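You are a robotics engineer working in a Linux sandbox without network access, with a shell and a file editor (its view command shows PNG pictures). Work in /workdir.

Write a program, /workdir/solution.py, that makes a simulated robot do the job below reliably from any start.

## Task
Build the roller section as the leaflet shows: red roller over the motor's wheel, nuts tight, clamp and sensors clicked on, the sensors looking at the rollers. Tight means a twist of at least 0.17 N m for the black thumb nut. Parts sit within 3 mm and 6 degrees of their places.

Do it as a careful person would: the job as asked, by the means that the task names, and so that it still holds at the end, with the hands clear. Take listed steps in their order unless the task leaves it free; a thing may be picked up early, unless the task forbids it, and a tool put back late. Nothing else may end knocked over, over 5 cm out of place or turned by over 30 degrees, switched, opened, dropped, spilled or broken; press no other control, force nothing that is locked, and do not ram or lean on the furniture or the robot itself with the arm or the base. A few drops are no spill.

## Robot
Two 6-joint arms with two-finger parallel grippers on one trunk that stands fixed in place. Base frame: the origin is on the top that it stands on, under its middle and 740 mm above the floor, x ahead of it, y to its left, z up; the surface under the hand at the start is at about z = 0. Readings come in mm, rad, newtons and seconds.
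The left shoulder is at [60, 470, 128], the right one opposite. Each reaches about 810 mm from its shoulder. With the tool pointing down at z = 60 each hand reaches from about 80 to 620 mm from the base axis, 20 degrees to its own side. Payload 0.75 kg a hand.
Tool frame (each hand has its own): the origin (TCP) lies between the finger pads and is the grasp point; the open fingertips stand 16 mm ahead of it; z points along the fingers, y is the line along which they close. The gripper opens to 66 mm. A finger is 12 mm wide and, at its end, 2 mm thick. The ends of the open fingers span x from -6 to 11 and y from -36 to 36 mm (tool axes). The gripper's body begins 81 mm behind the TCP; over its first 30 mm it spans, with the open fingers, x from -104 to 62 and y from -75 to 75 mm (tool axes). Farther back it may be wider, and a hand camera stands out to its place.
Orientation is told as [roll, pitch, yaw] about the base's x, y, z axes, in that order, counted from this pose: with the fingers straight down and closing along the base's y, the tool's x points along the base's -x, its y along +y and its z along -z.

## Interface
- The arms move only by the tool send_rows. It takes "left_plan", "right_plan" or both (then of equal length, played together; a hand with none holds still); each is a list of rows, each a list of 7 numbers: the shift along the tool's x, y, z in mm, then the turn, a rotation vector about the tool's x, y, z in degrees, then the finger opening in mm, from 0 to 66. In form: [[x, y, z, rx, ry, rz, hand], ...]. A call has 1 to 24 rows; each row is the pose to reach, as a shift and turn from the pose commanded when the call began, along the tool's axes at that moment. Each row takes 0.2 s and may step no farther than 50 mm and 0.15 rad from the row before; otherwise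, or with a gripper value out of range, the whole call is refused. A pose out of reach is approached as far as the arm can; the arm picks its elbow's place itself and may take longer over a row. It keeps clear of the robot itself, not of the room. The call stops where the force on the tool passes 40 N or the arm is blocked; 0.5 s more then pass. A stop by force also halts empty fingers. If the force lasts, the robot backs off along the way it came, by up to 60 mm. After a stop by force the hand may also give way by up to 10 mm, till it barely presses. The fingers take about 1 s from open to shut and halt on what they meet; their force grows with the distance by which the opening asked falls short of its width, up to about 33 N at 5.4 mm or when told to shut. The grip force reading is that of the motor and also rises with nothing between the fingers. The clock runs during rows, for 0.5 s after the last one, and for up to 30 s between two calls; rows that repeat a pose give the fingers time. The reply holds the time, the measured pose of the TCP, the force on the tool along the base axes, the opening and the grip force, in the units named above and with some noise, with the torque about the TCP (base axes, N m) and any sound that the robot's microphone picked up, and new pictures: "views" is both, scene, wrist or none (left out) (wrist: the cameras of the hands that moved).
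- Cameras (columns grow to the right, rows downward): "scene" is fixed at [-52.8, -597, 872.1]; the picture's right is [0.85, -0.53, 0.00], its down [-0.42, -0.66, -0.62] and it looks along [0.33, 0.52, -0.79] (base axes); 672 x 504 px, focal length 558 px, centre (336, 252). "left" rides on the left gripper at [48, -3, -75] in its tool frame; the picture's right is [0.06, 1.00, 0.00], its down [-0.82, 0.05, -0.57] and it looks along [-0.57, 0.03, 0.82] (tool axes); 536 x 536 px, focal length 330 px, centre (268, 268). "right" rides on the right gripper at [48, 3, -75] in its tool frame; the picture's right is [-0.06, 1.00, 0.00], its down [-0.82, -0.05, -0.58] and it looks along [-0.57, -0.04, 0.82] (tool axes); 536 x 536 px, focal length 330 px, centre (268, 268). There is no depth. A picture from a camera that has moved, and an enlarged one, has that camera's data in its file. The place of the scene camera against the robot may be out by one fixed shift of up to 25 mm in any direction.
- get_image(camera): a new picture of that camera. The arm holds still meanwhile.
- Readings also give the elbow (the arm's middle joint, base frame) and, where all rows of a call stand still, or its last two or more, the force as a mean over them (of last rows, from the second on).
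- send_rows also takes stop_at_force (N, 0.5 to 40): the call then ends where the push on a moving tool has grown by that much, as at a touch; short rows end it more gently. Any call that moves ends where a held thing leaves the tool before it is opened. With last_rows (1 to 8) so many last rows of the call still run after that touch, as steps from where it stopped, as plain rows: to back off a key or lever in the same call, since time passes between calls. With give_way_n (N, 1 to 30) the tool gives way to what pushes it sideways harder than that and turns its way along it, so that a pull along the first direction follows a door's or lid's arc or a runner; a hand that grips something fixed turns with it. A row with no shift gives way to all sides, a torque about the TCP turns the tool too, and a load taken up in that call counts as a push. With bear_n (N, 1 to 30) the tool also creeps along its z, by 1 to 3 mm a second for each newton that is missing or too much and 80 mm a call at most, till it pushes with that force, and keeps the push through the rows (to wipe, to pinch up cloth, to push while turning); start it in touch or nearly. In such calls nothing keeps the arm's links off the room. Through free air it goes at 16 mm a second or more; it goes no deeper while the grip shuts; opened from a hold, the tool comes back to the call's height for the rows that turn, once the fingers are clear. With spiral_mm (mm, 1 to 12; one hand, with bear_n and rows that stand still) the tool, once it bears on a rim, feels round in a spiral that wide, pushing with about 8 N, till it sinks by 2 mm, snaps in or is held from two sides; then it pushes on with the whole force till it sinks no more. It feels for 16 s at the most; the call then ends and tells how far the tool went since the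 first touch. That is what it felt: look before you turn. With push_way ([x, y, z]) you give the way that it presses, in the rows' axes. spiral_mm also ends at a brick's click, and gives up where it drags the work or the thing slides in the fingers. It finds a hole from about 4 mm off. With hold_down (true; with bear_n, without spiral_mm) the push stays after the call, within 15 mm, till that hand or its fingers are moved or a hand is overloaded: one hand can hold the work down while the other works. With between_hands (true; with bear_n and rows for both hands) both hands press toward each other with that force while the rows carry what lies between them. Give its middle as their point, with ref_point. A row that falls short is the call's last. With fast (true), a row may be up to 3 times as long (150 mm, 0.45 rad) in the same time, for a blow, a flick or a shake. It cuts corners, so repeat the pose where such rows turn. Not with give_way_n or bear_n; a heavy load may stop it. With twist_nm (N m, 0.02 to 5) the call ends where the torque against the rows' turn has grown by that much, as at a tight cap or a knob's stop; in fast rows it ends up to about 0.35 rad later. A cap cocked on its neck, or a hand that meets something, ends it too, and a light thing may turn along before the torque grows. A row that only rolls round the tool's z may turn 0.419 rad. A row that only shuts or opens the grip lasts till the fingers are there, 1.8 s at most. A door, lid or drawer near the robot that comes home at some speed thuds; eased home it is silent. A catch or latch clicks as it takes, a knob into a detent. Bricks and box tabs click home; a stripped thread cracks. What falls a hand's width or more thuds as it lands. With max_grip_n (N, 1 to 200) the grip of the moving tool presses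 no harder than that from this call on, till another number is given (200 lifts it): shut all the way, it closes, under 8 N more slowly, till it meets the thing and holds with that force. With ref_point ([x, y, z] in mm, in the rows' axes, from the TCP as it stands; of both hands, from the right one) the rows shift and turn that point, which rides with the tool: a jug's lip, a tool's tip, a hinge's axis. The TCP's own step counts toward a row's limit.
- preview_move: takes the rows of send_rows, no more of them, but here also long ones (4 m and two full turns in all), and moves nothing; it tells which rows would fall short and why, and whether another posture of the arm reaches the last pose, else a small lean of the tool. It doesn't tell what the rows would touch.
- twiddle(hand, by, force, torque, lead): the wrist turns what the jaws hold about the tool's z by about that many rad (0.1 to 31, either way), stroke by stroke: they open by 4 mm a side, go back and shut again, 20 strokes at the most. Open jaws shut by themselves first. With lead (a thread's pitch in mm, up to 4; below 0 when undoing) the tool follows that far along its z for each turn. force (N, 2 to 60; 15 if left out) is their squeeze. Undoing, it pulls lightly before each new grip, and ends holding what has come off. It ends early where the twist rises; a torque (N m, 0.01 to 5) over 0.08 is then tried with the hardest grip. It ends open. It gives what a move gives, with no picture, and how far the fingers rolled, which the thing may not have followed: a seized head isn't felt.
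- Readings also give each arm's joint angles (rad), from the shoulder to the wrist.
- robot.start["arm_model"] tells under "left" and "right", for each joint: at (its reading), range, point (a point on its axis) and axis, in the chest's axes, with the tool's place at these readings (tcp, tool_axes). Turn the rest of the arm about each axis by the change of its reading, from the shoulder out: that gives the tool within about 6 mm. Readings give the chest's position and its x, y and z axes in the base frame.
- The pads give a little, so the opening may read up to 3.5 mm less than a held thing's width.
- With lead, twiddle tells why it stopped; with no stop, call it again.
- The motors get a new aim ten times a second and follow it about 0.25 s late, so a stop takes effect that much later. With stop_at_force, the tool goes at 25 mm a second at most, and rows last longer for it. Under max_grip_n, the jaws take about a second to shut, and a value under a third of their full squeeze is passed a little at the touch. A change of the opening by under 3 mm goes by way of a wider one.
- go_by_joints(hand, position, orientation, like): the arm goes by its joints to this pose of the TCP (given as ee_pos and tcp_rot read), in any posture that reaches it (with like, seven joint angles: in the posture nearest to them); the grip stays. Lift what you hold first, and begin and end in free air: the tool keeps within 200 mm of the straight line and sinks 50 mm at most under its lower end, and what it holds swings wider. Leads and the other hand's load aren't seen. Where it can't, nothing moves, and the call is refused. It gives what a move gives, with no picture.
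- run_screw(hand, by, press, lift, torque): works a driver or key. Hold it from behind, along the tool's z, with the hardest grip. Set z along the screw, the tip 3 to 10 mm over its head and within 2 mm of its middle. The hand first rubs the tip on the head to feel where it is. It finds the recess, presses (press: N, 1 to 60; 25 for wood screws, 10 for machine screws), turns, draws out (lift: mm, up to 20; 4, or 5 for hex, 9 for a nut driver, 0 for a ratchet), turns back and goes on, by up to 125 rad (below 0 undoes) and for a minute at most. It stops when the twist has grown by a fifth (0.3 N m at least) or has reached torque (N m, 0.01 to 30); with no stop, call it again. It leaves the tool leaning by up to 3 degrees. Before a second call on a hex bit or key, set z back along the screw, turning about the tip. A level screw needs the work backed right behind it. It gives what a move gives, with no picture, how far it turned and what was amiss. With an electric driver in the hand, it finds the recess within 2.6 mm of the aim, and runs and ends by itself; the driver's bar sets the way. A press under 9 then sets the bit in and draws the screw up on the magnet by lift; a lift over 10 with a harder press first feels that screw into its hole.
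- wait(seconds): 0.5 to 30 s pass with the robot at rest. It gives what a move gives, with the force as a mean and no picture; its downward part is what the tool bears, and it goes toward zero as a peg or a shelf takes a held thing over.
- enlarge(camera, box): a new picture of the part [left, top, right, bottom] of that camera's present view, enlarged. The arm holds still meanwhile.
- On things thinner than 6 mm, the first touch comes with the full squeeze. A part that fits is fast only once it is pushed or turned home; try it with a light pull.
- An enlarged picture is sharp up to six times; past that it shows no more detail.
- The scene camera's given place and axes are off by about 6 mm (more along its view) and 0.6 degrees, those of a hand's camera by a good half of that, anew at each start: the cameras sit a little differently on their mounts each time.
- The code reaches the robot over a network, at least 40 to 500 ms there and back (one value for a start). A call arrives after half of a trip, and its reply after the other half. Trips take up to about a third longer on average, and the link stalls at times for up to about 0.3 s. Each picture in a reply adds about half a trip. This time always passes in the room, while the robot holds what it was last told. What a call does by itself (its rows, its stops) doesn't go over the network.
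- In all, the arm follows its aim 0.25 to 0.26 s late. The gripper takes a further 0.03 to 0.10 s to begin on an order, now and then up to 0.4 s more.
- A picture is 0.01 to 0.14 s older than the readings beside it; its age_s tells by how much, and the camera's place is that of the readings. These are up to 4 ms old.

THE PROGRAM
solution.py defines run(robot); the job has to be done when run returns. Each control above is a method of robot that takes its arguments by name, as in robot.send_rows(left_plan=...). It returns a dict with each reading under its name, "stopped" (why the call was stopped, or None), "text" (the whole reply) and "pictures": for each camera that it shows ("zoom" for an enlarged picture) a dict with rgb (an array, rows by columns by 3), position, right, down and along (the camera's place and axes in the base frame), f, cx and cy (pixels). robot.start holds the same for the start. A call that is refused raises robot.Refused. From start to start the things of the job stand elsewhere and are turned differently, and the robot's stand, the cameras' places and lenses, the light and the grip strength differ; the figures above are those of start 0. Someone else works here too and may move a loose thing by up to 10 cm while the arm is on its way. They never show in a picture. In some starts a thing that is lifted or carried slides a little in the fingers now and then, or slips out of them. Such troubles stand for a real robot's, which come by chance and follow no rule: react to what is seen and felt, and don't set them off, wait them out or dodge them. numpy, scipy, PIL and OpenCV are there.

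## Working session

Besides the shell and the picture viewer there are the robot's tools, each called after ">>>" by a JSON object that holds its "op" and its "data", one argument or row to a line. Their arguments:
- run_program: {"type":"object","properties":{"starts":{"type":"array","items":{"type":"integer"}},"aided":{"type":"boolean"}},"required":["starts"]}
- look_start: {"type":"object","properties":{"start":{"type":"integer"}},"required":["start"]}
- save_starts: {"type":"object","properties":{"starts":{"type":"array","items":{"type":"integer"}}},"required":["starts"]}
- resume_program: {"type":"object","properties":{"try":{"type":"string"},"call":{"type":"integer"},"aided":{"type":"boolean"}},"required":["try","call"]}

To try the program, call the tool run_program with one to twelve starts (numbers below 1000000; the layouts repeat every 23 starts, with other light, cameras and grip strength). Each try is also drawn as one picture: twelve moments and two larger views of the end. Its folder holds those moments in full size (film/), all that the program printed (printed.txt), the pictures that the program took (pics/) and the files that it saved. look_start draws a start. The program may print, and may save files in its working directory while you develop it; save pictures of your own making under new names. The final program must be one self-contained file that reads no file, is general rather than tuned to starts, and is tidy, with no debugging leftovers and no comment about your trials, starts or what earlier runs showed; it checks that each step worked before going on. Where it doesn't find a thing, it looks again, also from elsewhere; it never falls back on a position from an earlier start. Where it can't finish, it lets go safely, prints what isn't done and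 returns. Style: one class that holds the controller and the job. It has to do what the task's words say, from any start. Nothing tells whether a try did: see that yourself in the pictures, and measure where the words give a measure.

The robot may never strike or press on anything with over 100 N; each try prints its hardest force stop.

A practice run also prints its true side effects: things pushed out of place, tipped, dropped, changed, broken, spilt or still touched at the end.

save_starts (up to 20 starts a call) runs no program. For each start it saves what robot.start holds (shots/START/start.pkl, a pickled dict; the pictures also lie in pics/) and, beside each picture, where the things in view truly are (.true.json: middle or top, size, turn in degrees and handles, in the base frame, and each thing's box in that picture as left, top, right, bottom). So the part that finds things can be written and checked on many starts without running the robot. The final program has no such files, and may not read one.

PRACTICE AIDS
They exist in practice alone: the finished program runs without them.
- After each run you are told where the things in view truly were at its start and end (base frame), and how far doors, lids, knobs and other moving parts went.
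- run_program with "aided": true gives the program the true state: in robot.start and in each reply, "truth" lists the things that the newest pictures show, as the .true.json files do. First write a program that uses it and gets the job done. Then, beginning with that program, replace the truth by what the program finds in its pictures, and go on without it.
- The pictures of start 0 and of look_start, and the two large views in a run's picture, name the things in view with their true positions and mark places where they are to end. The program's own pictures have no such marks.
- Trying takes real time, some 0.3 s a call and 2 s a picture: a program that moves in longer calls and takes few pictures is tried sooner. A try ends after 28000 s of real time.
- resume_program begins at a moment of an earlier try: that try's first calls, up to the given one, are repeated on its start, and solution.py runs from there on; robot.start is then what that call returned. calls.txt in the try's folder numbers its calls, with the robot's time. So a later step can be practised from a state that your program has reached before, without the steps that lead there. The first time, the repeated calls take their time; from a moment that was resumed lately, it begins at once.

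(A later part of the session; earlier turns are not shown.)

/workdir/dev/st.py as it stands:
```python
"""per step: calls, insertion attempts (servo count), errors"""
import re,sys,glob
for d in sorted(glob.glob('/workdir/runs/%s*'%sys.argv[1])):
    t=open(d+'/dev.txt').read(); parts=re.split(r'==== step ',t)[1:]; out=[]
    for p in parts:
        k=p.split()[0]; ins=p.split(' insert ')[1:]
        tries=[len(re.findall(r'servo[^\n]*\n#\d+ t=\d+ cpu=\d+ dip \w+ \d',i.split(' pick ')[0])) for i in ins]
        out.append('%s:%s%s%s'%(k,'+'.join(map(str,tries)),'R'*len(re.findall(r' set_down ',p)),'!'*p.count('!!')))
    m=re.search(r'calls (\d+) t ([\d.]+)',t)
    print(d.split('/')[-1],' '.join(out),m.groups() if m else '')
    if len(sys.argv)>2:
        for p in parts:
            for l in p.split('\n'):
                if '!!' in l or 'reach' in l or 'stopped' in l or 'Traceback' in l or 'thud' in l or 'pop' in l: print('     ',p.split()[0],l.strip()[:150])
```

>>> {"op": "run_program", "data": {
  "starts": [31,32,33,36,40,45,26,34,35,37,39,43]
}}

```text
start 31: the program ran to its end; ended at 2929 s after 1465 calls; force stops 5, the hardest at 44 N; side effects: none; picture: runs/020_start31/film.png
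truly, at the start (base frame, mm): gear motor middle [136.0, -273.0, 20.0], turned -64.0 degrees; pink side frame middle [469.0, 187.0, 35.0], turned -91.0 degrees; green side frame middle [473.0, -206.0, 35.0], turned -88.0 degrees; red drive roller middle [279.0, 349.0, 15.0], turned -113.0 degrees; steel roller middle [206.0, 434.0, 15.0], turned -113.0 degrees; steel roller middle [187.0, 388.0, 15.0], turned -113.0 degrees; steel roller middle [167.0, 341.0, 15.0], turned -113.0 degrees; steel roller middle [298.0, 395.0, 15.0], turned -113.0 degrees; steel roller middle [260.0, 303.0, 15.0], turned -113.0 degrees; guide rail middle [298.0, 238.0, 6.0], turned 4.0 degrees; end stop middle [536.0, 401.0, 9.0], turned -75.0 degrees; guide rail middle [315.0, -271.0, 6.0], turned -4.0 degrees; end stop middle [625.0, -335.0, 9.0], turned -83.0 degrees; black thumb nut middle [317.0, -227.0, 8.0], turned 85.0 degrees; black thumb nut middle [390.0, -345.0, 8.0], turned 76.0 degrees; black thumb nut middle [381.0, -413.0, 8.0], turned 72.0 degrees
truly, at the end (base frame, mm): gear motor middle [308.0, 66.0, 36.0], turned -90.0 degrees; pink side frame middle [270.0, -9.0, 50.0], turned -90.0 degrees; green side frame middle [340.0, -11.0, 50.0], turned -90.0 degrees; red drive roller middle [305.0, 85.0, 68.0], turned -91.0 degrees; steel roller middle [206.0, 434.0, 15.0], turned -113.0 degrees; steel roller middle [187.0, 388.0, 15.0], turned -113.0 degrees; steel roller middle [167.0, 341.0, 15.0], turned -113.0 degrees; steel roller middle [304.0, -105.0, 68.0], turned -91.0 degrees; steel roller middle [304.0, -68.0, 68.0], turned -91.0 degrees; guide rail middle [269.0, -9.0, 82.0], turned -90.0 degrees; end stop middle [305.0, 106.0, 85.0], turned -91.0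 degrees; guide rail middle [340.0, -10.0, 82.0], turned 90.0 degrees; end stop middle [625.0, -335.0, 9.0], turned -83.0 degrees; motor clamp middle [304.0, 34.0, 34.0], turned -90.0 degrees; black thumb nut middle [269.0, 150.0, 29.0], turned 46.0 degrees; black thumb nut middle [339.0, -170.0, 29.0], turned 104.0 degrees
t arm didn't get there: stopped in row 3 (left hand): the arm was blocked (upper arm on something outside); the commanded pose is now the measured one]
[11 the left arm didn't get there: stopped in row 3 (left hand): the arm was blocked (upper arm on something outside); the commanded pose is now the measured one]
[11 the left arm didn't get there: stopped in row 3 (left hand): the arm was blocked (upper arm on something outside); the commanded pose is now the measured one]
[11 the left arm didn't get there: stopped in row 3 (left hand): the arm was blocked (upper arm on something outside); the commanded pose is now the measured one]
[11 FAILED] [12 the left arm didn't get there: stopped in row 3 (left hand): the arm was blocked (upper arm on something outside); the commanded pose is now the measured one]
[12 the left arm didn't get there: stopped in row 3 (left hand): the arm was blocked (upper arm on something outside); the commanded pose is now the measured one]
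[12 the left arm didn't get there: stopped in row 3 (left hand): the arm was blocked (upper arm on something outside); the commanded pose is now the measured one]
[12 the left arm didn't get there: stopped in row 4 (left hand): the arm was blocked (upper arm on something outside); the commanded pose is now the measured one]
[12 the left arm didn't get there: stopped in row 3 (left hand): the arm was blocked (upper arm on something outside); the commanded pose is now the measured one]
[12 FAILED] 13 14 15 [16 the right arm didn't get there: stopped in row 9 (right hand): the force on the tool passed its limit at 41 N (the readings are from after the stop); the commanded pose is now the measured one]
[16 the right arm didn't get there: stopped in row 9 (right hand): the force on the tool passed its limit at 44 N (the readings are from after the stop); the commanded pose is now the measured one]
[16 the right arm didn't get there: stopped in row 8 (right hand): the force on the tool passed its limit at 42 N (the readings are from after the stop); the commanded pose is now the measured one]
[16 the right arm didn't get there: stopped in row 8 (right hand): the force on the tool passed its limit at 40 N (the readings are from after the stop); the commanded pose is now the measured one]
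[16 the right arm didn't get there: stopped in row 8 (right hand): the force on the tool passed its limit at 41 N (the readings are from after the stop); the commanded pose is now the measured one]
[16 FAILED] 17 18 19

start 32: the program ran to its end; ended at 4171 s after 2350 calls; force stops 0; side effects: none; picture: runs/020_start32/film.png
truly, at the start (base frame, mm): gear motor middle [165.0, -247.0, 20.0], turned -88.0 degrees; pink side frame middle [487.0, 230.0, 35.0], turned -88.0 degrees; green side frame middle [468.0, -161.0, 35.0], turned -91.0 degrees; red drive roller middle [321.0, 433.0, 15.0], turned -100.0 degrees; steel roller middle [230.0, 499.0, 15.0], turned -100.0 degrees; steel roller middle [222.0, 449.0, 15.0], turned -100.0 degrees; steel roller middle [214.0, 400.0, 15.0], turned -100.0 degrees; steel roller middle [329.0, 482.0, 15.0], turned -100.0 degrees; steel roller middle [312.0, 384.0, 15.0], turned -100.0 degrees; guide rail middle [272.0, 291.0, 6.0], turned -4.0 degrees; guide rail middle [310.0, -188.0, 6.0], turned 2.0 degrees; end stop middle [558.0, -265.0, 9.0], turned -69.0 degrees; motor clamp middle [205.0, -433.0, 18.0], turned -95.0 degrees; black thumb nut middle [375.0, -239.0, 8.0], turned 90.0 degrees; black thumb nut middle [410.0, -318.0, 8.0], turned 113.0 degrees; black thumb nut middle [452.0, -368.0, 8.0], turned 84.0 degrees
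truly, at the end (base frame, mm): gear motor middle [168.0, -23.0, 20.0], turned -81.0 degrees; pink side frame middle [268.0, 40.0, 50.0], turned -90.0 degrees; green side frame middle [338.0, 40.0, 51.0], turned -90.0 degrees; red drive roller middle [303.0, 136.0, 68.0], turned -90.0 degrees; steel roller middle [303.0, 59.0, 68.0], turned -91.0 degrees; steel roller middle [304.0, 22.0, 68.0], turned -91.0 degrees; steel roller middle [304.0, 98.0, 68.0], turned -91.0 degrees; steel roller middle [302.0, -16.0, 68.0], turned -90.0 degrees; steel roller middle [304.0, -54.0, 68.0], turned -90.0 degrees; guide rail middle [339.0, 40.0, 82.0], turned -90.0 degrees; end stop middle [303.0, -75.0, 85.0], turned -91.0 degrees; guide rail middle [268.0, 41.0, 82.0], turned 90.0 degrees; end stop middle [304.0, 157.0, 85.0], turned 90.0 degrees; motor clamp middle [303.0, 84.0, 34.0], turned 90.0 degrees; black thumb nut middle [268.0, 200.0, 29.0], turned 75.0 degrees; black thumb nut middle [268.0, -120.0, 29.0], turned 160.0 degrees
[0 the motor doesn't go onto its seat]
[0 the motor doesn't go onto its seat]
[0 the motor doesn't go onto its seat]
[0 the left arm didn't get there: stopped in row 10 (left hand): the held thing left the tool; the commanded pose is now the measured one]
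[0 the motor doesn't go onto its seat]
[0 FAILED] 1 2 3 4 5 [6 the nut has slid too far in the fingers]
6 7 8 9 [10 the left arm didn't get there: stopped in row 8 (left hand): the held thing left the tool; the commanded pose is now the measured one]
10 11 12 13 14 15 16 17 18 19

start 33: the program ran to its end; ended at 2611 s after 1517 calls; force stops 0; side effects: none; picture: runs/020_start33/film.png
truly, at the start (base frame, mm): gear motor middle [141.0, -222.0, 20.0], turned -103.0 degrees; pink side frame middle [478.0, 228.0, 35.0], turned -87.0 degrees; green side frame middle [473.0, -152.0, 35.0], turned -91.0 degrees; red drive roller middle [307.0, 411.0, 15.0], turned -77.0 degrees; steel roller middle [198.0, 438.0, 15.0], turned -77.0 degrees; steel roller middle [210.0, 389.0, 15.0], turned -77.0 degrees; steel roller middle [221.0, 340.0, 15.0], turned -77.0 degrees; steel roller middle [296.0, 460.0, 15.0], turned -77.0 degrees; steel roller middle [318.0, 363.0, 15.0], turned -77.0 degrees; guide rail middle [316.0, 274.0, 6.0], turned -2.0 degrees; end stop middle [520.0, 507.0, 9.0], turned -121.0 degrees; guide rail middle [291.0, -210.0, 6.0], turned -4.0 degrees; end stop middle [558.0, -275.0, 9.0], turned -123.0 degrees; motor clamp middle [130.0, -357.0, 18.0], turned -118.0 degrees; black thumb nut middle [365.0, -270.0, 8.0], turned 101.0 degrees; black thumb nut middle [274.0, -333.0, 8.0], turned 128.0 degrees
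truly, at the end (base frame, mm): gear motor middle [308.0, 117.0, 36.0], turned -90.0 degrees; pink side frame middle [269.0, 40.0, 50.0], turned -90.0 degrees; green side frame middle [339.0, 40.0, 50.0], turned -90.0 degrees; red drive roller middle [304.0, 135.0, 68.0], turned -90.0 degrees; steel roller middle [305.0, 97.0, 68.0], turned -91.0 degrees; steel roller middle [304.0, 59.0, 68.0], turned -90.0 degrees; steel roller middle [305.0, 21.0, 68.0], turned -90.0 degrees; steel roller middle [304.0, -16.0, 68.0], turned -90.0 degrees; steel roller middle [304.0, -55.0, 68.0], turned -90.0 degrees; guide rail middle [340.0, 40.0, 82.0], turned -90.0 degrees; end stop middle [305.0, -77.0, 85.0], turned 90.0 degrees; guide rail middle [270.0, 40.0, 82.0], turned 90.0 degrees; end stop middle [304.0, 157.0, 85.0], turned 90.0 degrees; black thumb nut middle [338.0, 200.0, 29.0], turned 136.0 degrees; black thumb nut middle [269.0, -120.0, 29.0], turned 163.0 degrees; black thumb nut middle [339.0, -120.0, 29.0], turned 133.0 degrees
0 [1 the right arm didn't get there: out of reach]
[1 the right arm didn't get there: out of reach]
[1 the right arm didn't get there: out of reach]
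[1 the right arm didn't get there: out of reach]
[1 the right arm didn't get there: out of reach]
[1 FAILED] 2 3 4 5 6 7 8 9 10 11 12 13 14 15 16 17 18 19

start 36: the program ran to its end; ended at 4175 s after 2543 calls; force stops 0; side effects: none; picture: runs/020_start36/film.png
truly, at the start (base frame, mm): gear motor middle [119.0, -185.0, 20.0], turned -76.0 degrees; pink side frame middle [474.0, 227.0, 35.0], turned -92.0 degrees; green side frame middle [467.0, -188.0, 35.0], turned -90.0 degrees; red drive roller middle [345.0, 445.0, 15.0], turned -100.0 degrees; steel roller middle [255.0, 512.0, 15.0], turned -100.0 degrees; steel roller middle [246.0, 463.0, 15.0], turned -100.0 degrees; steel roller middle [238.0, 414.0, 15.0], turned -100.0 degrees; steel roller middle [354.0, 495.0, 15.0], turned -100.0 degrees; steel roller middle [336.0, 396.0, 15.0], turned -100.0 degrees; guide rail middle [269.0, 278.0, 6.0], turned -3.0 degrees; end stop middle [582.0, 380.0, 9.0], turned -111.0 degrees; guide rail middle [331.0, -194.0, 6.0], turned 11.0 degrees; end stop middle [495.0, -424.0, 9.0], turned -54.0 degrees; black thumb nut middle [257.0, -263.0, 8.0], turned 77.0 degrees; black thumb nut middle [409.0, -323.0, 8.0], turned 56.0 degrees; black thumb nut middle [359.0, -346.0, 8.0], turned 62.0 degrees
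truly, at the end (base frame, mm): gear motor middle [308.0, 115.0, 36.0], turned -90.0 degrees; pink side frame middle [269.0, 39.0, 50.0], turned -90.0 degrees; green side frame middle [340.0, 39.0, 50.0], turned -90.0 degrees; red drive roller middle [305.0, 135.0, 68.0], turned -90.0 degrees; steel roller middle [306.0, 96.0, 68.0], turned -90.0 degrees; steel roller middle [305.0, 58.0, 68.0], turned -90.0 degrees; steel roller middle [305.0, -18.0, 68.0], turned -90.0 degrees; steel roller middle [305.0, 20.0, 68.0], turned -90.0 degrees; guide rail middle [341.0, 39.0, 82.0], turned -90.0 degrees; end stop middle [305.0, 156.0, 85.0], turned -90.0 degrees; guide rail middle [339.0, -190.0, 6.0], turned 12.0 degrees; motor clamp middle [304.0, 84.0, 34.0], turned -90.0 degrees; black thumb nut middle [339.0, 200.0, 29.0], turned 69.0 degrees; black thumb nut middle [269.0, 200.0, 29.0], turned 67.0 degrees; end sensor middle [365.0, 116.0, 88.0], turned -90.0 degrees; roller rest middle [296.0, 454.0, 3.0], turned -100.0 degrees
0 1 2 3 4 5 6 7 8 9 10 11 12 13 14 [15 the rail doesn't go onto its seat]
[15 the rail doesn't go onto its seat]
[15 the rail doesn't go onto its seat]
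[15 the rail doesn't go onto its seat]
[15 the rail doesn't go onto its seat]
[15 FAILED] 16 17 18 19

start 40: the program ran to its end; ended at 4452 s after 2414 calls; force stops 1, the hardest at 40 N; side effects: none; picture: runs/020_start40/film.png
truly, at the start (base frame, mm): gear motor middle [165.0, -238.0, 20.0], turned -92.0 degrees; pink side frame middle [473.0, 187.0, 35.0], turned -90.0 degrees; green side frame middle [467.0, -228.0, 35.0], turned -91.0 degrees; red drive roller middle [291.0, 377.0, 15.0], turned -66.0 degrees; steel roller middle [179.0, 382.0, 15.0], turned -66.0 degrees; steel roller middle [199.0, 336.0, 15.0], turned -66.0 degrees; steel roller middle [220.0, 291.0, 15.0], turned -66.0 degrees; steel roller middle [270.0, 423.0, 15.0], turned -66.0 degrees; steel roller middle [311.0, 332.0, 15.0], turned -66.0 degrees; guide rail middle [276.0, 216.0, 6.0], turned 3.0 degrees; end stop middle [577.0, 378.0, 9.0], turned -122.0 degrees; guide rail middle [333.0, -238.0, 6.0], turned -3.0 degrees; end stop middle [558.0, -328.0, 9.0], turned -121.0 degrees; motor clamp middle [174.0, -387.0, 18.0], turned -97.0 degrees; black thumb nut middle [336.0, -362.0, 8.0], turned 88.0 degrees; black thumb nut middle [398.0, -376.0, 8.0], turned 111.0 degrees
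truly, at the end (base frame, mm): gear motor middle [172.0, -2.0, 20.0], turned -93.0 degrees; pink side frame middle [269.0, -10.0, 50.0], turned -90.0 degrees; green side frame middle [339.0, -10.0, 50.0], turned -90.0 degrees; red drive roller middle [305.0, 85.0, 68.0], turned -90.0 degrees; steel roller middle [180.0, 381.0, 15.0], turned -66.0 degrees; steel roller middle [199.0, 335.0, 15.0], turned -66.0 degrees; steel roller middle [304.0, -29.0, 68.0], turned -90.0 degrees; steel roller middle [303.0, -104.0, 68.0], turned -90.0 degrees; steel roller middle [303.0, -66.0, 68.0], turned -90.0 degrees; guide rail middle [269.0, -11.0, 82.0], turned -90.0 degrees; end stop middle [304.0, 106.0, 85.0], turned -89.0 degrees; guide rail middle [339.0, -9.0, 82.0], turned 90.0 degrees; end stop middle [304.0, -125.0, 85.0], turned -90.0 degrees; motor clamp middle [304.0, 34.0, 34.0], turned 90.0 degrees; black thumb nut middle [269.0, -170.0, 29.0], turned 124.0 degrees; black thumb nut middle [269.0, 150.0, 29.0], turned 86.0 degrees
[0 the motor doesn't go onto its seat]
[0 the motor doesn't go onto its seat]
[0 the motor doesn't go onto its seat]
[0 the motor doesn't go onto its seat]
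[0 the motor doesn't go onto its seat]
[0 FAILED] 1 2 3 4 5 6 7 8 9 [10 the left arm didn't get there: stopped in row 18 (left hand): the force on the tool passed its limit at 40 N (the readings are from after the stop); the commanded pose is now the measured one]
[10 the left arm didn't get there: stopped in row 5 (left hand): the arm was blocked (upper arm on something outside); the commanded pose is now the measured one]
10 [11 the left arm didn't get there: stopped in row 16 (left hand): the arm was blocked (upper arm on something outside); the commanded pose is now the measured one]
[11 the left arm didn't get there: stopped in row 6 (left hand): the arm was blocked (upper arm on something outside); the commanded pose is now the measured one]
[11 the left arm didn't get there: stopped in row 7 (left hand): the arm was blocked (upper arm on something outside); the commanded pose is now the measured one]
[11 the left arm didn't get there: stopped in row 7 (left hand): the arm was blocked (upper arm on something outside); the commanded pose is now the measured one]
[11 the left arm didn't get there: stopped in row 6 (left hand): the arm was blocked (upper arm on something outside); the commanded pose is now the measured one]
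[11 FAILED] [12 the left arm didn't get there: stopped in row 6 (left hand): the arm was blocked (upper arm on something outside); the commanded pose is now the measured one]
[12 the left arm didn't get there: stopped in row 6 (left hand): the arm was blocked (upper arm on something outside); the commanded pose is now the measured one]
[12 the left arm didn't get there: stopped in row 5 (left hand): the arm was blocked (upper arm on something outside); the commanded pose is now the measured one]
[12 the left arm didn't get there: stopped in row 6 (left hand): the arm was blocked (upper arm on something outside); the commanded pose is now the measured one]
[12 the left arm didn't get there: stopped in row 5 (left hand): the arm was blocked (upper arm on something outside); the commanded pose is now the measured one]
[12 FAILED] 13 14 15 16 17 18 19

start 45: the program ran to its end; ended at 2641 s after 1538 calls; force stops 0; side effects: none; picture: runs/020_start45/film.png
truly, at the start (base frame, mm): gear motor middle [214.0, -344.0, 20.0], turned -123.0 degrees; pink side frame middle [477.0, 181.0, 35.0], turned -90.0 degrees; green side frame middle [478.0, -186.0, 35.0], turned -92.0 degrees; red drive roller middle [284.0, 360.0, 15.0], turned -79.0 degrees; steel roller middle [176.0, 389.0, 15.0], turned -79.0 degrees; steel roller middle [186.0, 340.0, 15.0], turned -79.0 degrees; steel roller middle [196.0, 291.0, 15.0], turned -79.0 degrees; steel roller middle [274.0, 409.0, 15.0], turned -79.0 degrees; steel roller middle [294.0, 311.0, 15.0], turned -79.0 degrees; guide rail middle [314.0, 225.0, 6.0], turned -6.0 degrees; end stop middle [606.0, 333.0, 9.0], turned -103.0 degrees; guide rail middle [306.0, -248.0, 6.0], turned 5.0 degrees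; end stop middle [521.0, -427.0, 9.0], turned -118.0 degrees; motor clamp middle [277.0, -434.0, 18.0], turned -66.0 degrees; black thumb nut middle [403.0, -320.0, 8.0], turned 98.0 degrees; black thumb nut middle [429.0, -386.0, 8.0], turned 100.0 degrees
truly, at the end (base frame, mm): gear motor middle [308.0, 67.0, 36.0], turned -90.0 degrees; pink side frame middle [270.0, -9.0, 50.0], turned -90.0 degrees; green side frame middle [339.0, -9.0, 50.0], turned -90.0 degrees; red drive roller middle [304.0, 86.0, 68.0], turned -90.0 degrees; steel roller middle [176.0, 389.0, 15.0], turned -79.0 degrees; steel roller middle [186.0, 340.0, 15.0], turned -79.0 degrees; steel roller middle [304.0, -29.0, 68.0], turned -90.0 degrees; steel roller middle [304.0, -104.0, 68.0], turned -90.0 degrees; steel roller middle [304.0, -66.0, 68.0], turned -90.0 degrees; guide rail middle [270.0, -9.0, 82.0], turned -90.0 degrees; end stop middle [304.0, 107.0, 85.0], turned -90.0 degrees; guide rail middle [338.0, -9.0, 82.0], turned 90.0 degrees; end stop middle [304.0, -126.0, 85.0], turned -90.0 degrees; motor clamp middle [304.0, 34.0, 34.0], turned 90.0 degrees; black thumb nut middle [339.0, -170.0, 29.0], turned 124.0 degrees; black thumb nut middle [269.0, -170.0, 29.0], turned 160.0 degrees
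0 1 2 3 4 5 6 7 8 9 10 [11 the left arm didn't get there: stopped in row 18 (left hand): the arm was blocked (upper arm on something outside); the commanded pose is now the measured one]
[11 the left arm didn't get there: stopped in row 4 (left hand): the arm was blocked (upper arm on something outside); the commanded pose is now the measured one]
[11 the left arm didn't get there: stopped in row 4 (left hand): the arm was blocked (upper arm on something outside); the commanded pose is now the measured one]
[11 the left arm didn't get there: stopped in row 4 (left hand): the arm was blocked (upper arm on something outside); the commanded pose is now the measured one]
[11 the left arm didn't get there: stopped in row 4 (left hand): the arm was blocked (upper arm on something outside); the commanded pose is now the measured one]
[11 FAILED] [12 the left arm didn't get there: stopped in row 4 (left hand): the arm was blocked (upper arm on something outside); the commanded pose is now the measured one]
[12 the left arm didn't get there: stopped in row 4 (left hand): the arm was blocked (upper arm on something outside); the commanded pose is now the measured one]
[12 the left arm didn't get there: stopped in row 4 (left hand): the arm was blocked (upper arm on something outside); the commanded pose is now the measured one]
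[12 the left arm didn't get there: stopped in row 4 (left hand): the arm was blocked (upper arm on something outside); the commanded pose is now the measured one]
[12 the left arm didn't get there: stopped in row 4 (left hand): the arm was blocked (upper arm on something outside); the commanded pose is now the measured one]
[12 FAILED] 13 14 15 16 17 18 19

start 26: the program ran to its end; ended at 2781 s after 1653 calls; force stops 0; side effects: none; picture: runs/020_start26/film.png
truly, at the start (base frame, mm): gear motor middle [153.0, -186.0, 20.0], turned -72.0 degrees; pink side frame middle [472.0, 263.0, 35.0], turned -92.0 degrees; green side frame middle [474.0, -126.0, 35.0], turned -93.0 degrees; red drive roller middle [355.0, 437.0, 15.0], turned -62.0 degrees; steel roller middle [243.0, 435.0, 15.0], turned -62.0 degrees; steel roller middle [266.0, 391.0, 15.0], turned -62.0 degrees; steel roller middle [290.0, 346.0, 15.0], turned -62.0 degrees; steel roller middle [332.0, 481.0, 15.0], turned -62.0 degrees; steel roller middle [378.0, 393.0, 15.0], turned -62.0 degrees; guide rail middle [302.0, 283.0, 6.0], turned -1.0 degrees; end stop middle [589.0, 463.0, 9.0], turned -74.0 degrees; guide rail middle [321.0, -194.0, 6.0], turned -1.0 degrees; end stop middle [521.0, -343.0, 9.0], turned -118.0 degrees; motor clamp middle [230.0, -403.0, 18.0], turned -121.0 degrees; black thumb nut middle [392.0, -243.0, 8.0], turned 106.0 degrees; black thumb nut middle [445.0, -342.0, 8.0], turned 80.0 degrees
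truly, at the end (base frame, mm): gear motor middle [307.0, 116.0, 36.0], turned -90.0 degrees; pink side frame middle [269.0, 39.0, 50.0], turned -90.0 degrees; green side frame middle [340.0, 39.0, 50.0], turned -90.0 degrees; red drive roller middle [304.0, 134.0, 68.0], turned -90.0 degrees; steel roller middle [304.0, 19.0, 68.0], turned -90.0 degrees; steel roller middle [304.0, 58.0, 68.0], turned -90.0 degrees; steel roller middle [304.0, 96.0, 68.0], turned -90.0 degrees; steel roller middle [305.0, -56.0, 68.0], turned -90.0 degrees; steel roller middle [303.0, -17.0, 68.0], turned -90.0 degrees; guide rail middle [339.0, 40.0, 82.0], turned -90.0 degrees; end stop middle [304.0, 155.0, 85.0], turned -90.0 degrees; guide rail middle [269.0, 39.0, 82.0], turned 90.0 degrees; end stop middle [304.0, -77.0, 85.0], turned -90.0 degrees; motor clamp middle [304.0, 84.0, 34.0], turned -90.0 degrees; black thumb nut middle [269.0, 200.0, 29.0], turned 100.0 degrees; black thumb nut middle [339.0, 200.0, 29.0], turned 104.0 degrees
[0 the left arm didn't get there: stopped in row 10 (left hand): the held thing left the tool; the commanded pose is now the measured one]
[0 the motor doesn't go onto its seat]
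0 1 2 3 4 5 6 7 8 9 10 11 12 13 14 15 16 17 18 19

start 34: the program ran to its end; ended at 2782 s after 1319 calls; force stops 0; side effects: none; picture: runs/020_start34/film.png
truly, at the start (base frame, mm): gear motor middle [239.0, -284.0, 20.0], turned -74.0 degrees; pink side frame middle [480.0, 260.0, 35.0], turned -86.0 degrees; green side frame middle [482.0, -118.0, 35.0], turned -91.0 degrees; red drive roller middle [323.0, 427.0, 15.0], turned -80.0 degrees; steel roller middle [216.0, 458.0, 15.0], turned -80.0 degrees; steel roller middle [225.0, 408.0, 15.0], turned -80.0 degrees; steel roller middle [234.0, 359.0, 15.0], turned -80.0 degrees; steel roller middle [314.0, 476.0, 15.0], turned -80.0 degrees; steel roller middle [332.0, 377.0, 15.0], turned -80.0 degrees; guide rail middle [248.0, 296.0, 6.0], turned 1.0 degrees; end stop middle [611.0, 432.0, 9.0], turned -118.0 degrees; guide rail middle [333.0, -200.0, 6.0], turned -9.0 degrees; end stop middle [540.0, -376.0, 9.0], turned -74.0 degrees; motor clamp middle [135.0, -303.0, 18.0], turned -96.0 degrees; black thumb nut middle [405.0, -281.0, 8.0], turned 96.0 degrees; black thumb nut middle [457.0, -339.0, 8.0], turned 123.0 degrees
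truly, at the end (base frame, mm): gear motor middle [308.0, 115.0, 36.0], turned -90.0 degrees; pink side frame middle [268.0, 41.0, 50.0], turned -90.0 degrees; green side frame middle [339.0, 39.0, 50.0], turned -90.0 degrees; red drive roller middle [302.0, 136.0, 68.0], turned -92.0 degrees; steel roller middle [302.0, 97.0, 68.0], turned -91.0 degrees; steel roller middle [303.0, 59.0, 68.0], turned -92.0 degrees; steel roller middle [304.0, 21.0, 68.0], turned -92.0 degrees; steel roller middle [304.0, -55.0, 68.0], turned -92.0 degrees; steel roller middle [302.0, -16.0, 68.0], turned -92.0 degrees; guide rail middle [339.0, 40.0, 82.0], turned -90.0 degrees; end stop middle [304.0, 157.0, 85.0], turned -91.0 degrees; guide rail middle [268.0, 42.0, 82.0], turned 90.0 degrees; end stop middle [303.0, -75.0, 85.0], turned -92.0 degrees; motor clamp middle [304.0, 84.0, 34.0], turned -90.0 degrees; black thumb nut middle [339.0, -120.0, 29.0], turned 130.0 degrees; black thumb nut middle [339.0, 200.0, 29.0], turned 148.0 degrees
0 1 2 3 4 5 6 7 8 9 10 11 12 13 14 15 16 17 18 19

start 35: the program ran to its end; ended at 4273 s after 2508 calls; force stops 3, the hardest at 41 N; side effects: none; picture: runs/020_start35/film.png
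truly, at the start (base frame, mm): gear motor middle [126.0, -278.0, 20.0], turned -58.0 degrees; pink side frame middle [472.0, 212.0, 35.0], turned -90.0 degrees; green side frame middle [480.0, -155.0, 35.0], turned -90.0 degrees; red drive roller middle [288.0, 387.0, 15.0], turned -100.0 degrees; steel roller middle [198.0, 453.0, 15.0], turned -100.0 degrees; steel roller middle [190.0, 404.0, 15.0], turned -100.0 degrees; steel roller middle [181.0, 355.0, 15.0], turned -100.0 degrees; steel roller middle [297.0, 436.0, 15.0], turned -100.0 degrees; steel roller middle [279.0, 337.0, 15.0], turned -100.0 degrees; guide rail middle [322.0, 265.0, 6.0], turned -9.0 degrees; end stop middle [561.0, 474.0, 9.0], turned -126.0 degrees; guide rail middle [297.0, -200.0, 6.0], turned -15.0 degrees; end stop middle [583.0, -294.0, 9.0], turned -91.0 degrees; motor clamp middle [221.0, -314.0, 18.0], turned -91.0 degrees; black thumb nut middle [396.0, -273.0, 8.0], turned 103.0 degrees; black thumb nut middle [363.0, -333.0, 8.0], turned 103.0 degrees
truly, at the end (base frame, mm): gear motor middle [165.0, 0.0, 20.0], turned -90.0 degrees; pink side frame middle [268.0, 40.0, 50.0], turned -90.0 degrees; green side frame middle [339.0, 39.0, 50.0], turned -90.0 degrees; red drive roller middle [305.0, 134.0, 68.0], turned -90.0 degrees; steel roller middle [305.0, 59.0, 68.0], turned -90.0 degrees; steel roller middle [304.0, 97.0, 68.0], turned -90.0 degrees; steel roller middle [303.0, 21.0, 68.0], turned -91.0 degrees; steel roller middle [304.0, -55.0, 68.0], turned -90.0 degrees; steel roller middle [302.0, -17.0, 68.0], turned -90.0 degrees; guide rail middle [339.0, 40.0, 82.0], turned -90.0 degrees; end stop middle [303.0, -77.0, 85.0], turned -90.0 degrees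; guide rail middle [269.0, 40.0, 82.0], turned 90.0 degrees; end stop middle [194.0, 85.0, 7.0], turned 173.0 degrees; motor clamp middle [304.0, 84.0, 34.0], turned 90.0 degrees; black thumb nut middle [339.0, 200.0, 29.0], turned 127.0 degrees; black thumb nut middle [269.0, 200.0, 29.0], turned 171.0 degrees
[0 the motor doesn't go onto its seat]
[0 the motor doesn't go onto its seat]
[0 the motor doesn't go onto its seat]
[0 the motor doesn't go onto its seat]
[0 the motor doesn't go onto its seat]
[0 FAILED] 1 2 3 4 5 6 7 8 9 10 11 12 13 14 15 16 [17 the right arm didn't get there: stopped in row 12 (right hand): the force on the tool passed its limit at 40 N (the readings are from after the stop); the commanded pose is now the measured one]
[17 the right arm didn't get there: stopped in row 12 (right hand): the force on the tool passed its limit at 41 N (the readings are from after the stop); the commanded pose is now the measured one]
[17 the right arm didn't get there: stopped in row 12 (right hand): the force on the tool passed its limit at 40 N (the readings are from after the stop); the commanded pose is now the measured one]
[17 the stop can't be picked up]
[17 the stop can't be picked up]
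[17 FAILED] 18 19

start 37: the program ran to its end; ended at 2606 s after 1434 calls; force stops 0; side effects: none; picture: runs/020_start37/film.png
truly, at the start (base frame, mm): gear motor middle [187.0, -276.0, 20.0], turned -115.0 degrees; pink side frame middle [474.0, 254.0, 35.0], turned -90.0 degrees; green side frame middle [470.0, -124.0, 35.0], turned -92.0 degrees; red drive roller middle [310.0, 385.0, 15.0], turned -94.0 degrees; steel roller middle [214.0, 443.0, 15.0], turned -94.0 degrees; steel roller middle [211.0, 393.0, 15.0], turned -94.0 degrees; steel roller middle [207.0, 343.0, 15.0], turned -94.0 degrees; steel roller middle [314.0, 435.0, 15.0], turned -94.0 degrees; steel roller middle [306.0, 335.0, 15.0], turned -94.0 degrees; guide rail middle [329.0, 258.0, 6.0], turned 6.0 degrees; end stop middle [462.0, 523.0, 9.0], turned -56.0 degrees; guide rail middle [299.0, -190.0, 6.0], turned -2.0 degrees; end stop middle [470.0, -435.0, 9.0], turned -62.0 degrees; motor clamp middle [208.0, -411.0, 18.0], turned -103.0 degrees; black thumb nut middle [391.0, -249.0, 8.0], turned 70.0 degrees; black thumb nut middle [333.0, -354.0, 8.0], turned 123.0 degrees
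truly, at the end (base frame, mm): gear motor middle [309.0, 118.0, 36.0], turned -90.0 degrees; pink side frame middle [271.0, 42.0, 50.0], turned -90.0 degrees; green side frame middle [340.0, 40.0, 50.0], turned -90.0 degrees; red drive roller middle [305.0, 137.0, 68.0], turned -91.0 degrees; steel roller middle [305.0, 99.0, 68.0], turned -91.0 degrees; steel roller middle [305.0, 60.0, 68.0], turned -91.0 degrees; steel roller middle [305.0, 22.0, 68.0], turned -91.0 degrees; steel roller middle [305.0, -53.0, 68.0], turned -91.0 degrees; steel roller middle [306.0, -16.0, 68.0], turned -91.0 degrees; guide rail middle [340.0, 40.0, 82.0], turned -90.0 degrees; end stop middle [305.0, 158.0, 85.0], turned -91.0 degrees; guide rail middle [271.0, 41.0, 82.0], turned 90.0 degrees; end stop middle [306.0, -74.0, 85.0], turned -91.0 degrees; motor clamp middle [305.0, 85.0, 34.0], turned -90.0 degrees; black thumb nut middle [340.0, 201.0, 29.0], turned 65.0 degrees; black thumb nut middle [270.0, 201.0, 29.0], turned 127.0 degrees
0 1 2 3 4 5 6 7 8 9 10 11 12 13 14 15 16 17 18 19

start 39: the program ran to its end; ended at 2656 s after 1403 calls; force stops 2, the hardest at 45 N; side effects: none; picture: runs/020_start39/film.png
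truly, at the start (base frame, mm): pink side frame middle [480.0, 221.0, 35.0], turned -90.0 degrees; green side frame middle [480.0, -155.0, 35.0], turned -90.0 degrees; red drive roller middle [300.0, 426.0, 15.0], turned -86.0 degrees; steel roller middle [197.0, 470.0, 15.0], turned -86.0 degrees; steel roller middle [201.0, 420.0, 15.0], turned -86.0 degrees; steel roller middle [204.0, 370.0, 15.0], turned -86.0 degrees; steel roller middle [297.0, 476.0, 15.0], turned -86.0 degrees; steel roller middle [304.0, 376.0, 15.0], turned -86.0 degrees; guide rail middle [308.0, 269.0, 6.0], turned -12.0 degrees; end stop middle [595.0, 438.0, 9.0], turned -118.0 degrees; guide rail middle [305.0, -201.0, 6.0], turned -8.0 degrees; end stop middle [493.0, -396.0, 9.0], turned -114.0 degrees; motor clamp middle [325.0, -413.0, 18.0], turned -77.0 degrees; black thumb nut middle [425.0, -144.0, 8.0], turned 122.0 degrees; black thumb nut middle [411.0, -304.0, 8.0], turned 70.0 degrees; black thumb nut middle [391.0, -418.0, 8.0], turned 80.0 degrees
truly, at the end (base frame, mm): gear motor middle [309.0, 116.0, 36.0], turned -90.0 degrees; pink side frame middle [268.0, 41.0, 50.0], turned -90.0 degrees; green side frame middle [339.0, 39.0, 50.0], turned -90.0 degrees; red drive roller middle [305.0, 135.0, 68.0], turned -92.0 degrees; steel roller middle [302.0, 22.0, 68.0], turned -92.0 degrees; steel roller middle [304.0, 58.0, 68.0], turned -92.0 degrees; steel roller middle [304.0, -17.0, 68.0], turned -92.0 degrees; steel roller middle [302.0, -54.0, 68.0], turned -92.0 degrees; steel roller middle [303.0, 97.0, 68.0], turned -92.0 degrees; guide rail middle [339.0, 38.0, 82.0], turned -90.0 degrees; end stop middle [304.0, 156.0, 85.0], turned -92.0 degrees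; guide rail middle [269.0, 41.0, 82.0], turned 90.0 degrees; end stop middle [303.0, -77.0, 85.0], turned -91.0 degrees; motor clamp middle [304.0, 84.0, 34.0], turned -90.0 degrees; black thumb nut middle [339.0, 200.0, 29.0], turned 169.0 degrees; black thumb nut middle [339.0, -120.0, 29.0], turned 125.0 degrees
0 1 2 3 4 5 6 7 [8 the left arm didn't get there: stopped in row 11 (left hand): the held thing left the tool; the commanded pose is now the measured one]
8 9 10 [11 the left arm didn't get there: stopped in row 8 (left hand): the held thing left the tool; the commanded pose is now the measured one]
11 [12 the left arm didn't get there: stopped in row 3 (left hand): the force on the tool passed its limit at 45 N (the readings are from after the stop); the commanded pose is now the measured one]
[12 the left arm didn't get there: stopped in row 3 (left hand): the force on the tool passed its limit at 45 N (the readings are from after the stop); the commanded pose is now the measured one]
12 13 14 15 16 17 18 19

start 43: the program ran to its end; ended at 4086 s after 1935 calls; force stops 5, the hardest at 43 N; side effects: none; picture: runs/020_start43/film.png
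truly, at the start (base frame, mm): gear motor middle [215.0, -279.0, 20.0], turned -62.0 degrees; pink side frame middle [479.0, 245.0, 35.0], turned -92.0 degrees; green side frame middle [490.0, -121.0, 35.0], turned -93.0 degrees; red drive roller middle [321.0, 397.0, 15.0], turned -80.0 degrees; steel roller middle [214.0, 430.0, 15.0], turned -80.0 degrees; steel roller middle [222.0, 381.0, 15.0], turned -80.0 degrees; steel roller middle [231.0, 331.0, 15.0], turned -80.0 degrees; steel roller middle [312.0, 447.0, 15.0], turned -80.0 degrees; steel roller middle [329.0, 348.0, 15.0], turned -80.0 degrees; guide rail middle [320.0, 267.0, 6.0], turned -3.0 degrees; end stop middle [574.0, 357.0, 9.0], turned -90.0 degrees; guide rail middle [282.0, -184.0, 6.0], turned -9.0 degrees; end stop middle [589.0, -383.0, 9.0], turned -79.0 degrees; motor clamp middle [239.0, -435.0, 18.0], turned -73.0 degrees; black thumb nut middle [431.0, -276.0, 8.0], turned 65.0 degrees; black thumb nut middle [310.0, -380.0, 8.0], turned 86.0 degrees
truly, at the end (base frame, mm): gear motor middle [307.0, 116.0, 36.0], turned -90.0 degrees; pink side frame middle [269.0, 40.0, 51.0], turned -90.0 degrees; green side frame middle [338.0, 39.0, 50.0], turned -90.0 degrees; red drive roller middle [303.0, 134.0, 68.0], turned -91.0 degrees; steel roller middle [214.0, 430.0, 15.0], turned -80.0 degrees; steel roller middle [222.0, 381.0, 15.0], turned -80.0 degrees; steel roller middle [303.0, -55.0, 68.0], turned -91.0 degrees; steel roller middle [304.0, 20.0, 68.0], turned -91.0 degrees; steel roller middle [304.0, -18.0, 68.0], turned -91.0 degrees; guide rail middle [338.0, 40.0, 82.0], turned -90.0 degrees; end stop middle [302.0, 156.0, 85.0], turned -91.0 degrees; guide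 rail middle [269.0, 41.0, 82.0], turned 90.0 degrees; end stop middle [589.0, -383.0, 9.0], turned -79.0 degrees; motor clamp middle [304.0, 84.0, 34.0], turned -90.0 degrees; black thumb nut middle [268.0, 200.0, 34.0], turned -124.0 degrees; black thumb nut middle [338.0, 200.0, 29.0], turned 97.0 degrees
0 1 2 3 4 5 6 7 8 9 10 [11 no steel roller is found]
[11 no steel roller is found]
[11 no steel roller is found]
[11 no steel roller is found]
[11 no steel roller is found]
[11 FAILED] [12 no steel roller is found]
[12 no steel roller is found]
[12 no steel roller is found]
[12 no steel roller is found]
[12 no steel roller is found]
[12 FAILED] 13 14 15 [16 the right arm didn't get there: stopped in row 6 (right hand): the force on the tool passed its limit at 40 N (the readings are from after the stop); the commanded pose is now the measured one]
[16 the right arm didn't get there: stopped in row 7 (right hand): the force on the tool passed its limit at 40 N (the readings are from after the stop); the commanded pose is now the measured one]
[16 the right arm didn't get there: stopped in row 7 (right hand): the force on the tool passed its limit at 43 N (the readings are from after the stop); the commanded pose is now the measured one]
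[16 the right arm didn't get there: stopped in row 8 (right hand): the force on the tool passed its limit at 43 N (the readings are from after the stop); the commanded pose is now the measured one]
[16 the right arm didn't get there: stopped in row 7 (right hand): the force on the tool passed its limit at 40 N (the readings are from after the stop); the commanded pose is now the measured one]
[16 FAILED] 17 18 19
```

```bash
cd /workdir; cp -r src src_020; cd dev; python st.py 020
```

```text
020_start26 0:0+13+4RR!!!! 1:1R 2:3 3:2 4:1 5:1 6:1R 7:2R 8:1 9:1 10:1 11:1 12:1 13:1 14:1 15:1 16:1 17:1 18:1 19:1R ('1653', '2781.1')
020_start31 0:12R 1:1R 2:1 3:1 4:1 5:1 6:1R 7:1R 8:2!! 9:1 10:!!!!!!!!!! 11:!!!!!!!!!! 12:!!!!!!!!!! 13:1 14:1 15:1 16:!!!!!!!!!! 17:1 18:1 19:1R ('1465', '2928.9')
020_start32 0:13+13+13+0+13RRRRR!!!!!!!!!! 1:1 2:1 3:1 4:1 5:1 6:0+1RR!! 7:1R 8:1 9:1 10:0+1!! 11:1 12:1 13:1 14:2 15:1 16:1 17:1R 18:1 19:1R ('2350', '4170.8')
020_start33 0:7R 1:!!!!!!!!!! 2:3 3:1 4:1 5:1 6:1R 7:1R 8:1 9:1 10:1 11:1 12:1 13:1 14:3 15:1 16:1 17:1R 18:1 19:1R ('1517', '2611.2')
020_start34 0:1R 1:1R 2:1 3:1 4:1 5:1 6:1R 7:1R 8:1 9:1 10:1 11:1 12:1 13:1 14:1 15:1 16:1 17:1 18:1 19:1R ('1319', '2781.8')
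020_start35 0:13+13+13+13+13RRRRRR!!!!!!!!!! 1:1 2:1 3:1 4:1 5:1 6:1R 7:1R 8:1 9:1 10:1 11:1 12:1 13:1 14:1 15:1 16:1 17:RRRRRRR!!!!!!!!!!!!! 18:1 19:1R ('2508', '4272.6')
020_start36 0:1R 1:1R 2:2 3:1 4:1 5:1 6:1R 7:1R 8:1 9:1 10:1 11:1 12:1 13:2 14:1 15:13+13+13+13+13RRRRR!!!!!!!!!! 16:1 17:1 18:1 19:1R ('2543', '4175.1')
020_start37 0:6R 1:1R 2:1 3:1 4:1 5:1 6:1R 7:1R 8:2 9:1 10:1 11:1 12:1 13:1 14:1 15:1 16:1 17:1 18:1 19:1R ('1434', '2605.5')
020_start39 0:1R 1:1R 2:1 3:1 4:1 5:1 6:1R 7:1R 8:0+1!! 9:1 10:1 11:0+1!! 12:1!!!! 13:1 14:1 15:1 16:1 17:1 18:2 19:1R ('1403', '2655.4')
020_start40 0:13+13+13+13+13RRRRRR!!!!!!!!!! 1:1 2:1 3:1 4:1 5:1 6:1R 7:1R 8:1 9:1 10:0+1R!!!! 11:0+0+0RRR!!!!!!!!!! 12:0+0+0+0RRRR!!!!!!!!!! 13:1 14:1 15:1 16:1 17:1 18:1 19:1R ('2414', '4451.4')
020_start43 0:1R 1:1R 2:2 3:1 4:1 5:1 6:1R 7:1R 8:1 9:1 10:2 11:!!!!!!!!!! 12:!!!!!!!!!! 13:1 14:2 15:1 16:!!!!!!!!!! 17:1 18:1 19:1R ('1935', '4085.7')
020_start45 0:12R 1:1 2:1 3:1 4:1 5:1 6:1R 7:1R 8:1 9:2 10:1 11:!!!!!!!!!! 12:!!!!!!!!!! 13:1 14:1 15:1 16:1 17:1 18:1 19:1R ('1538', '2641.4')
```

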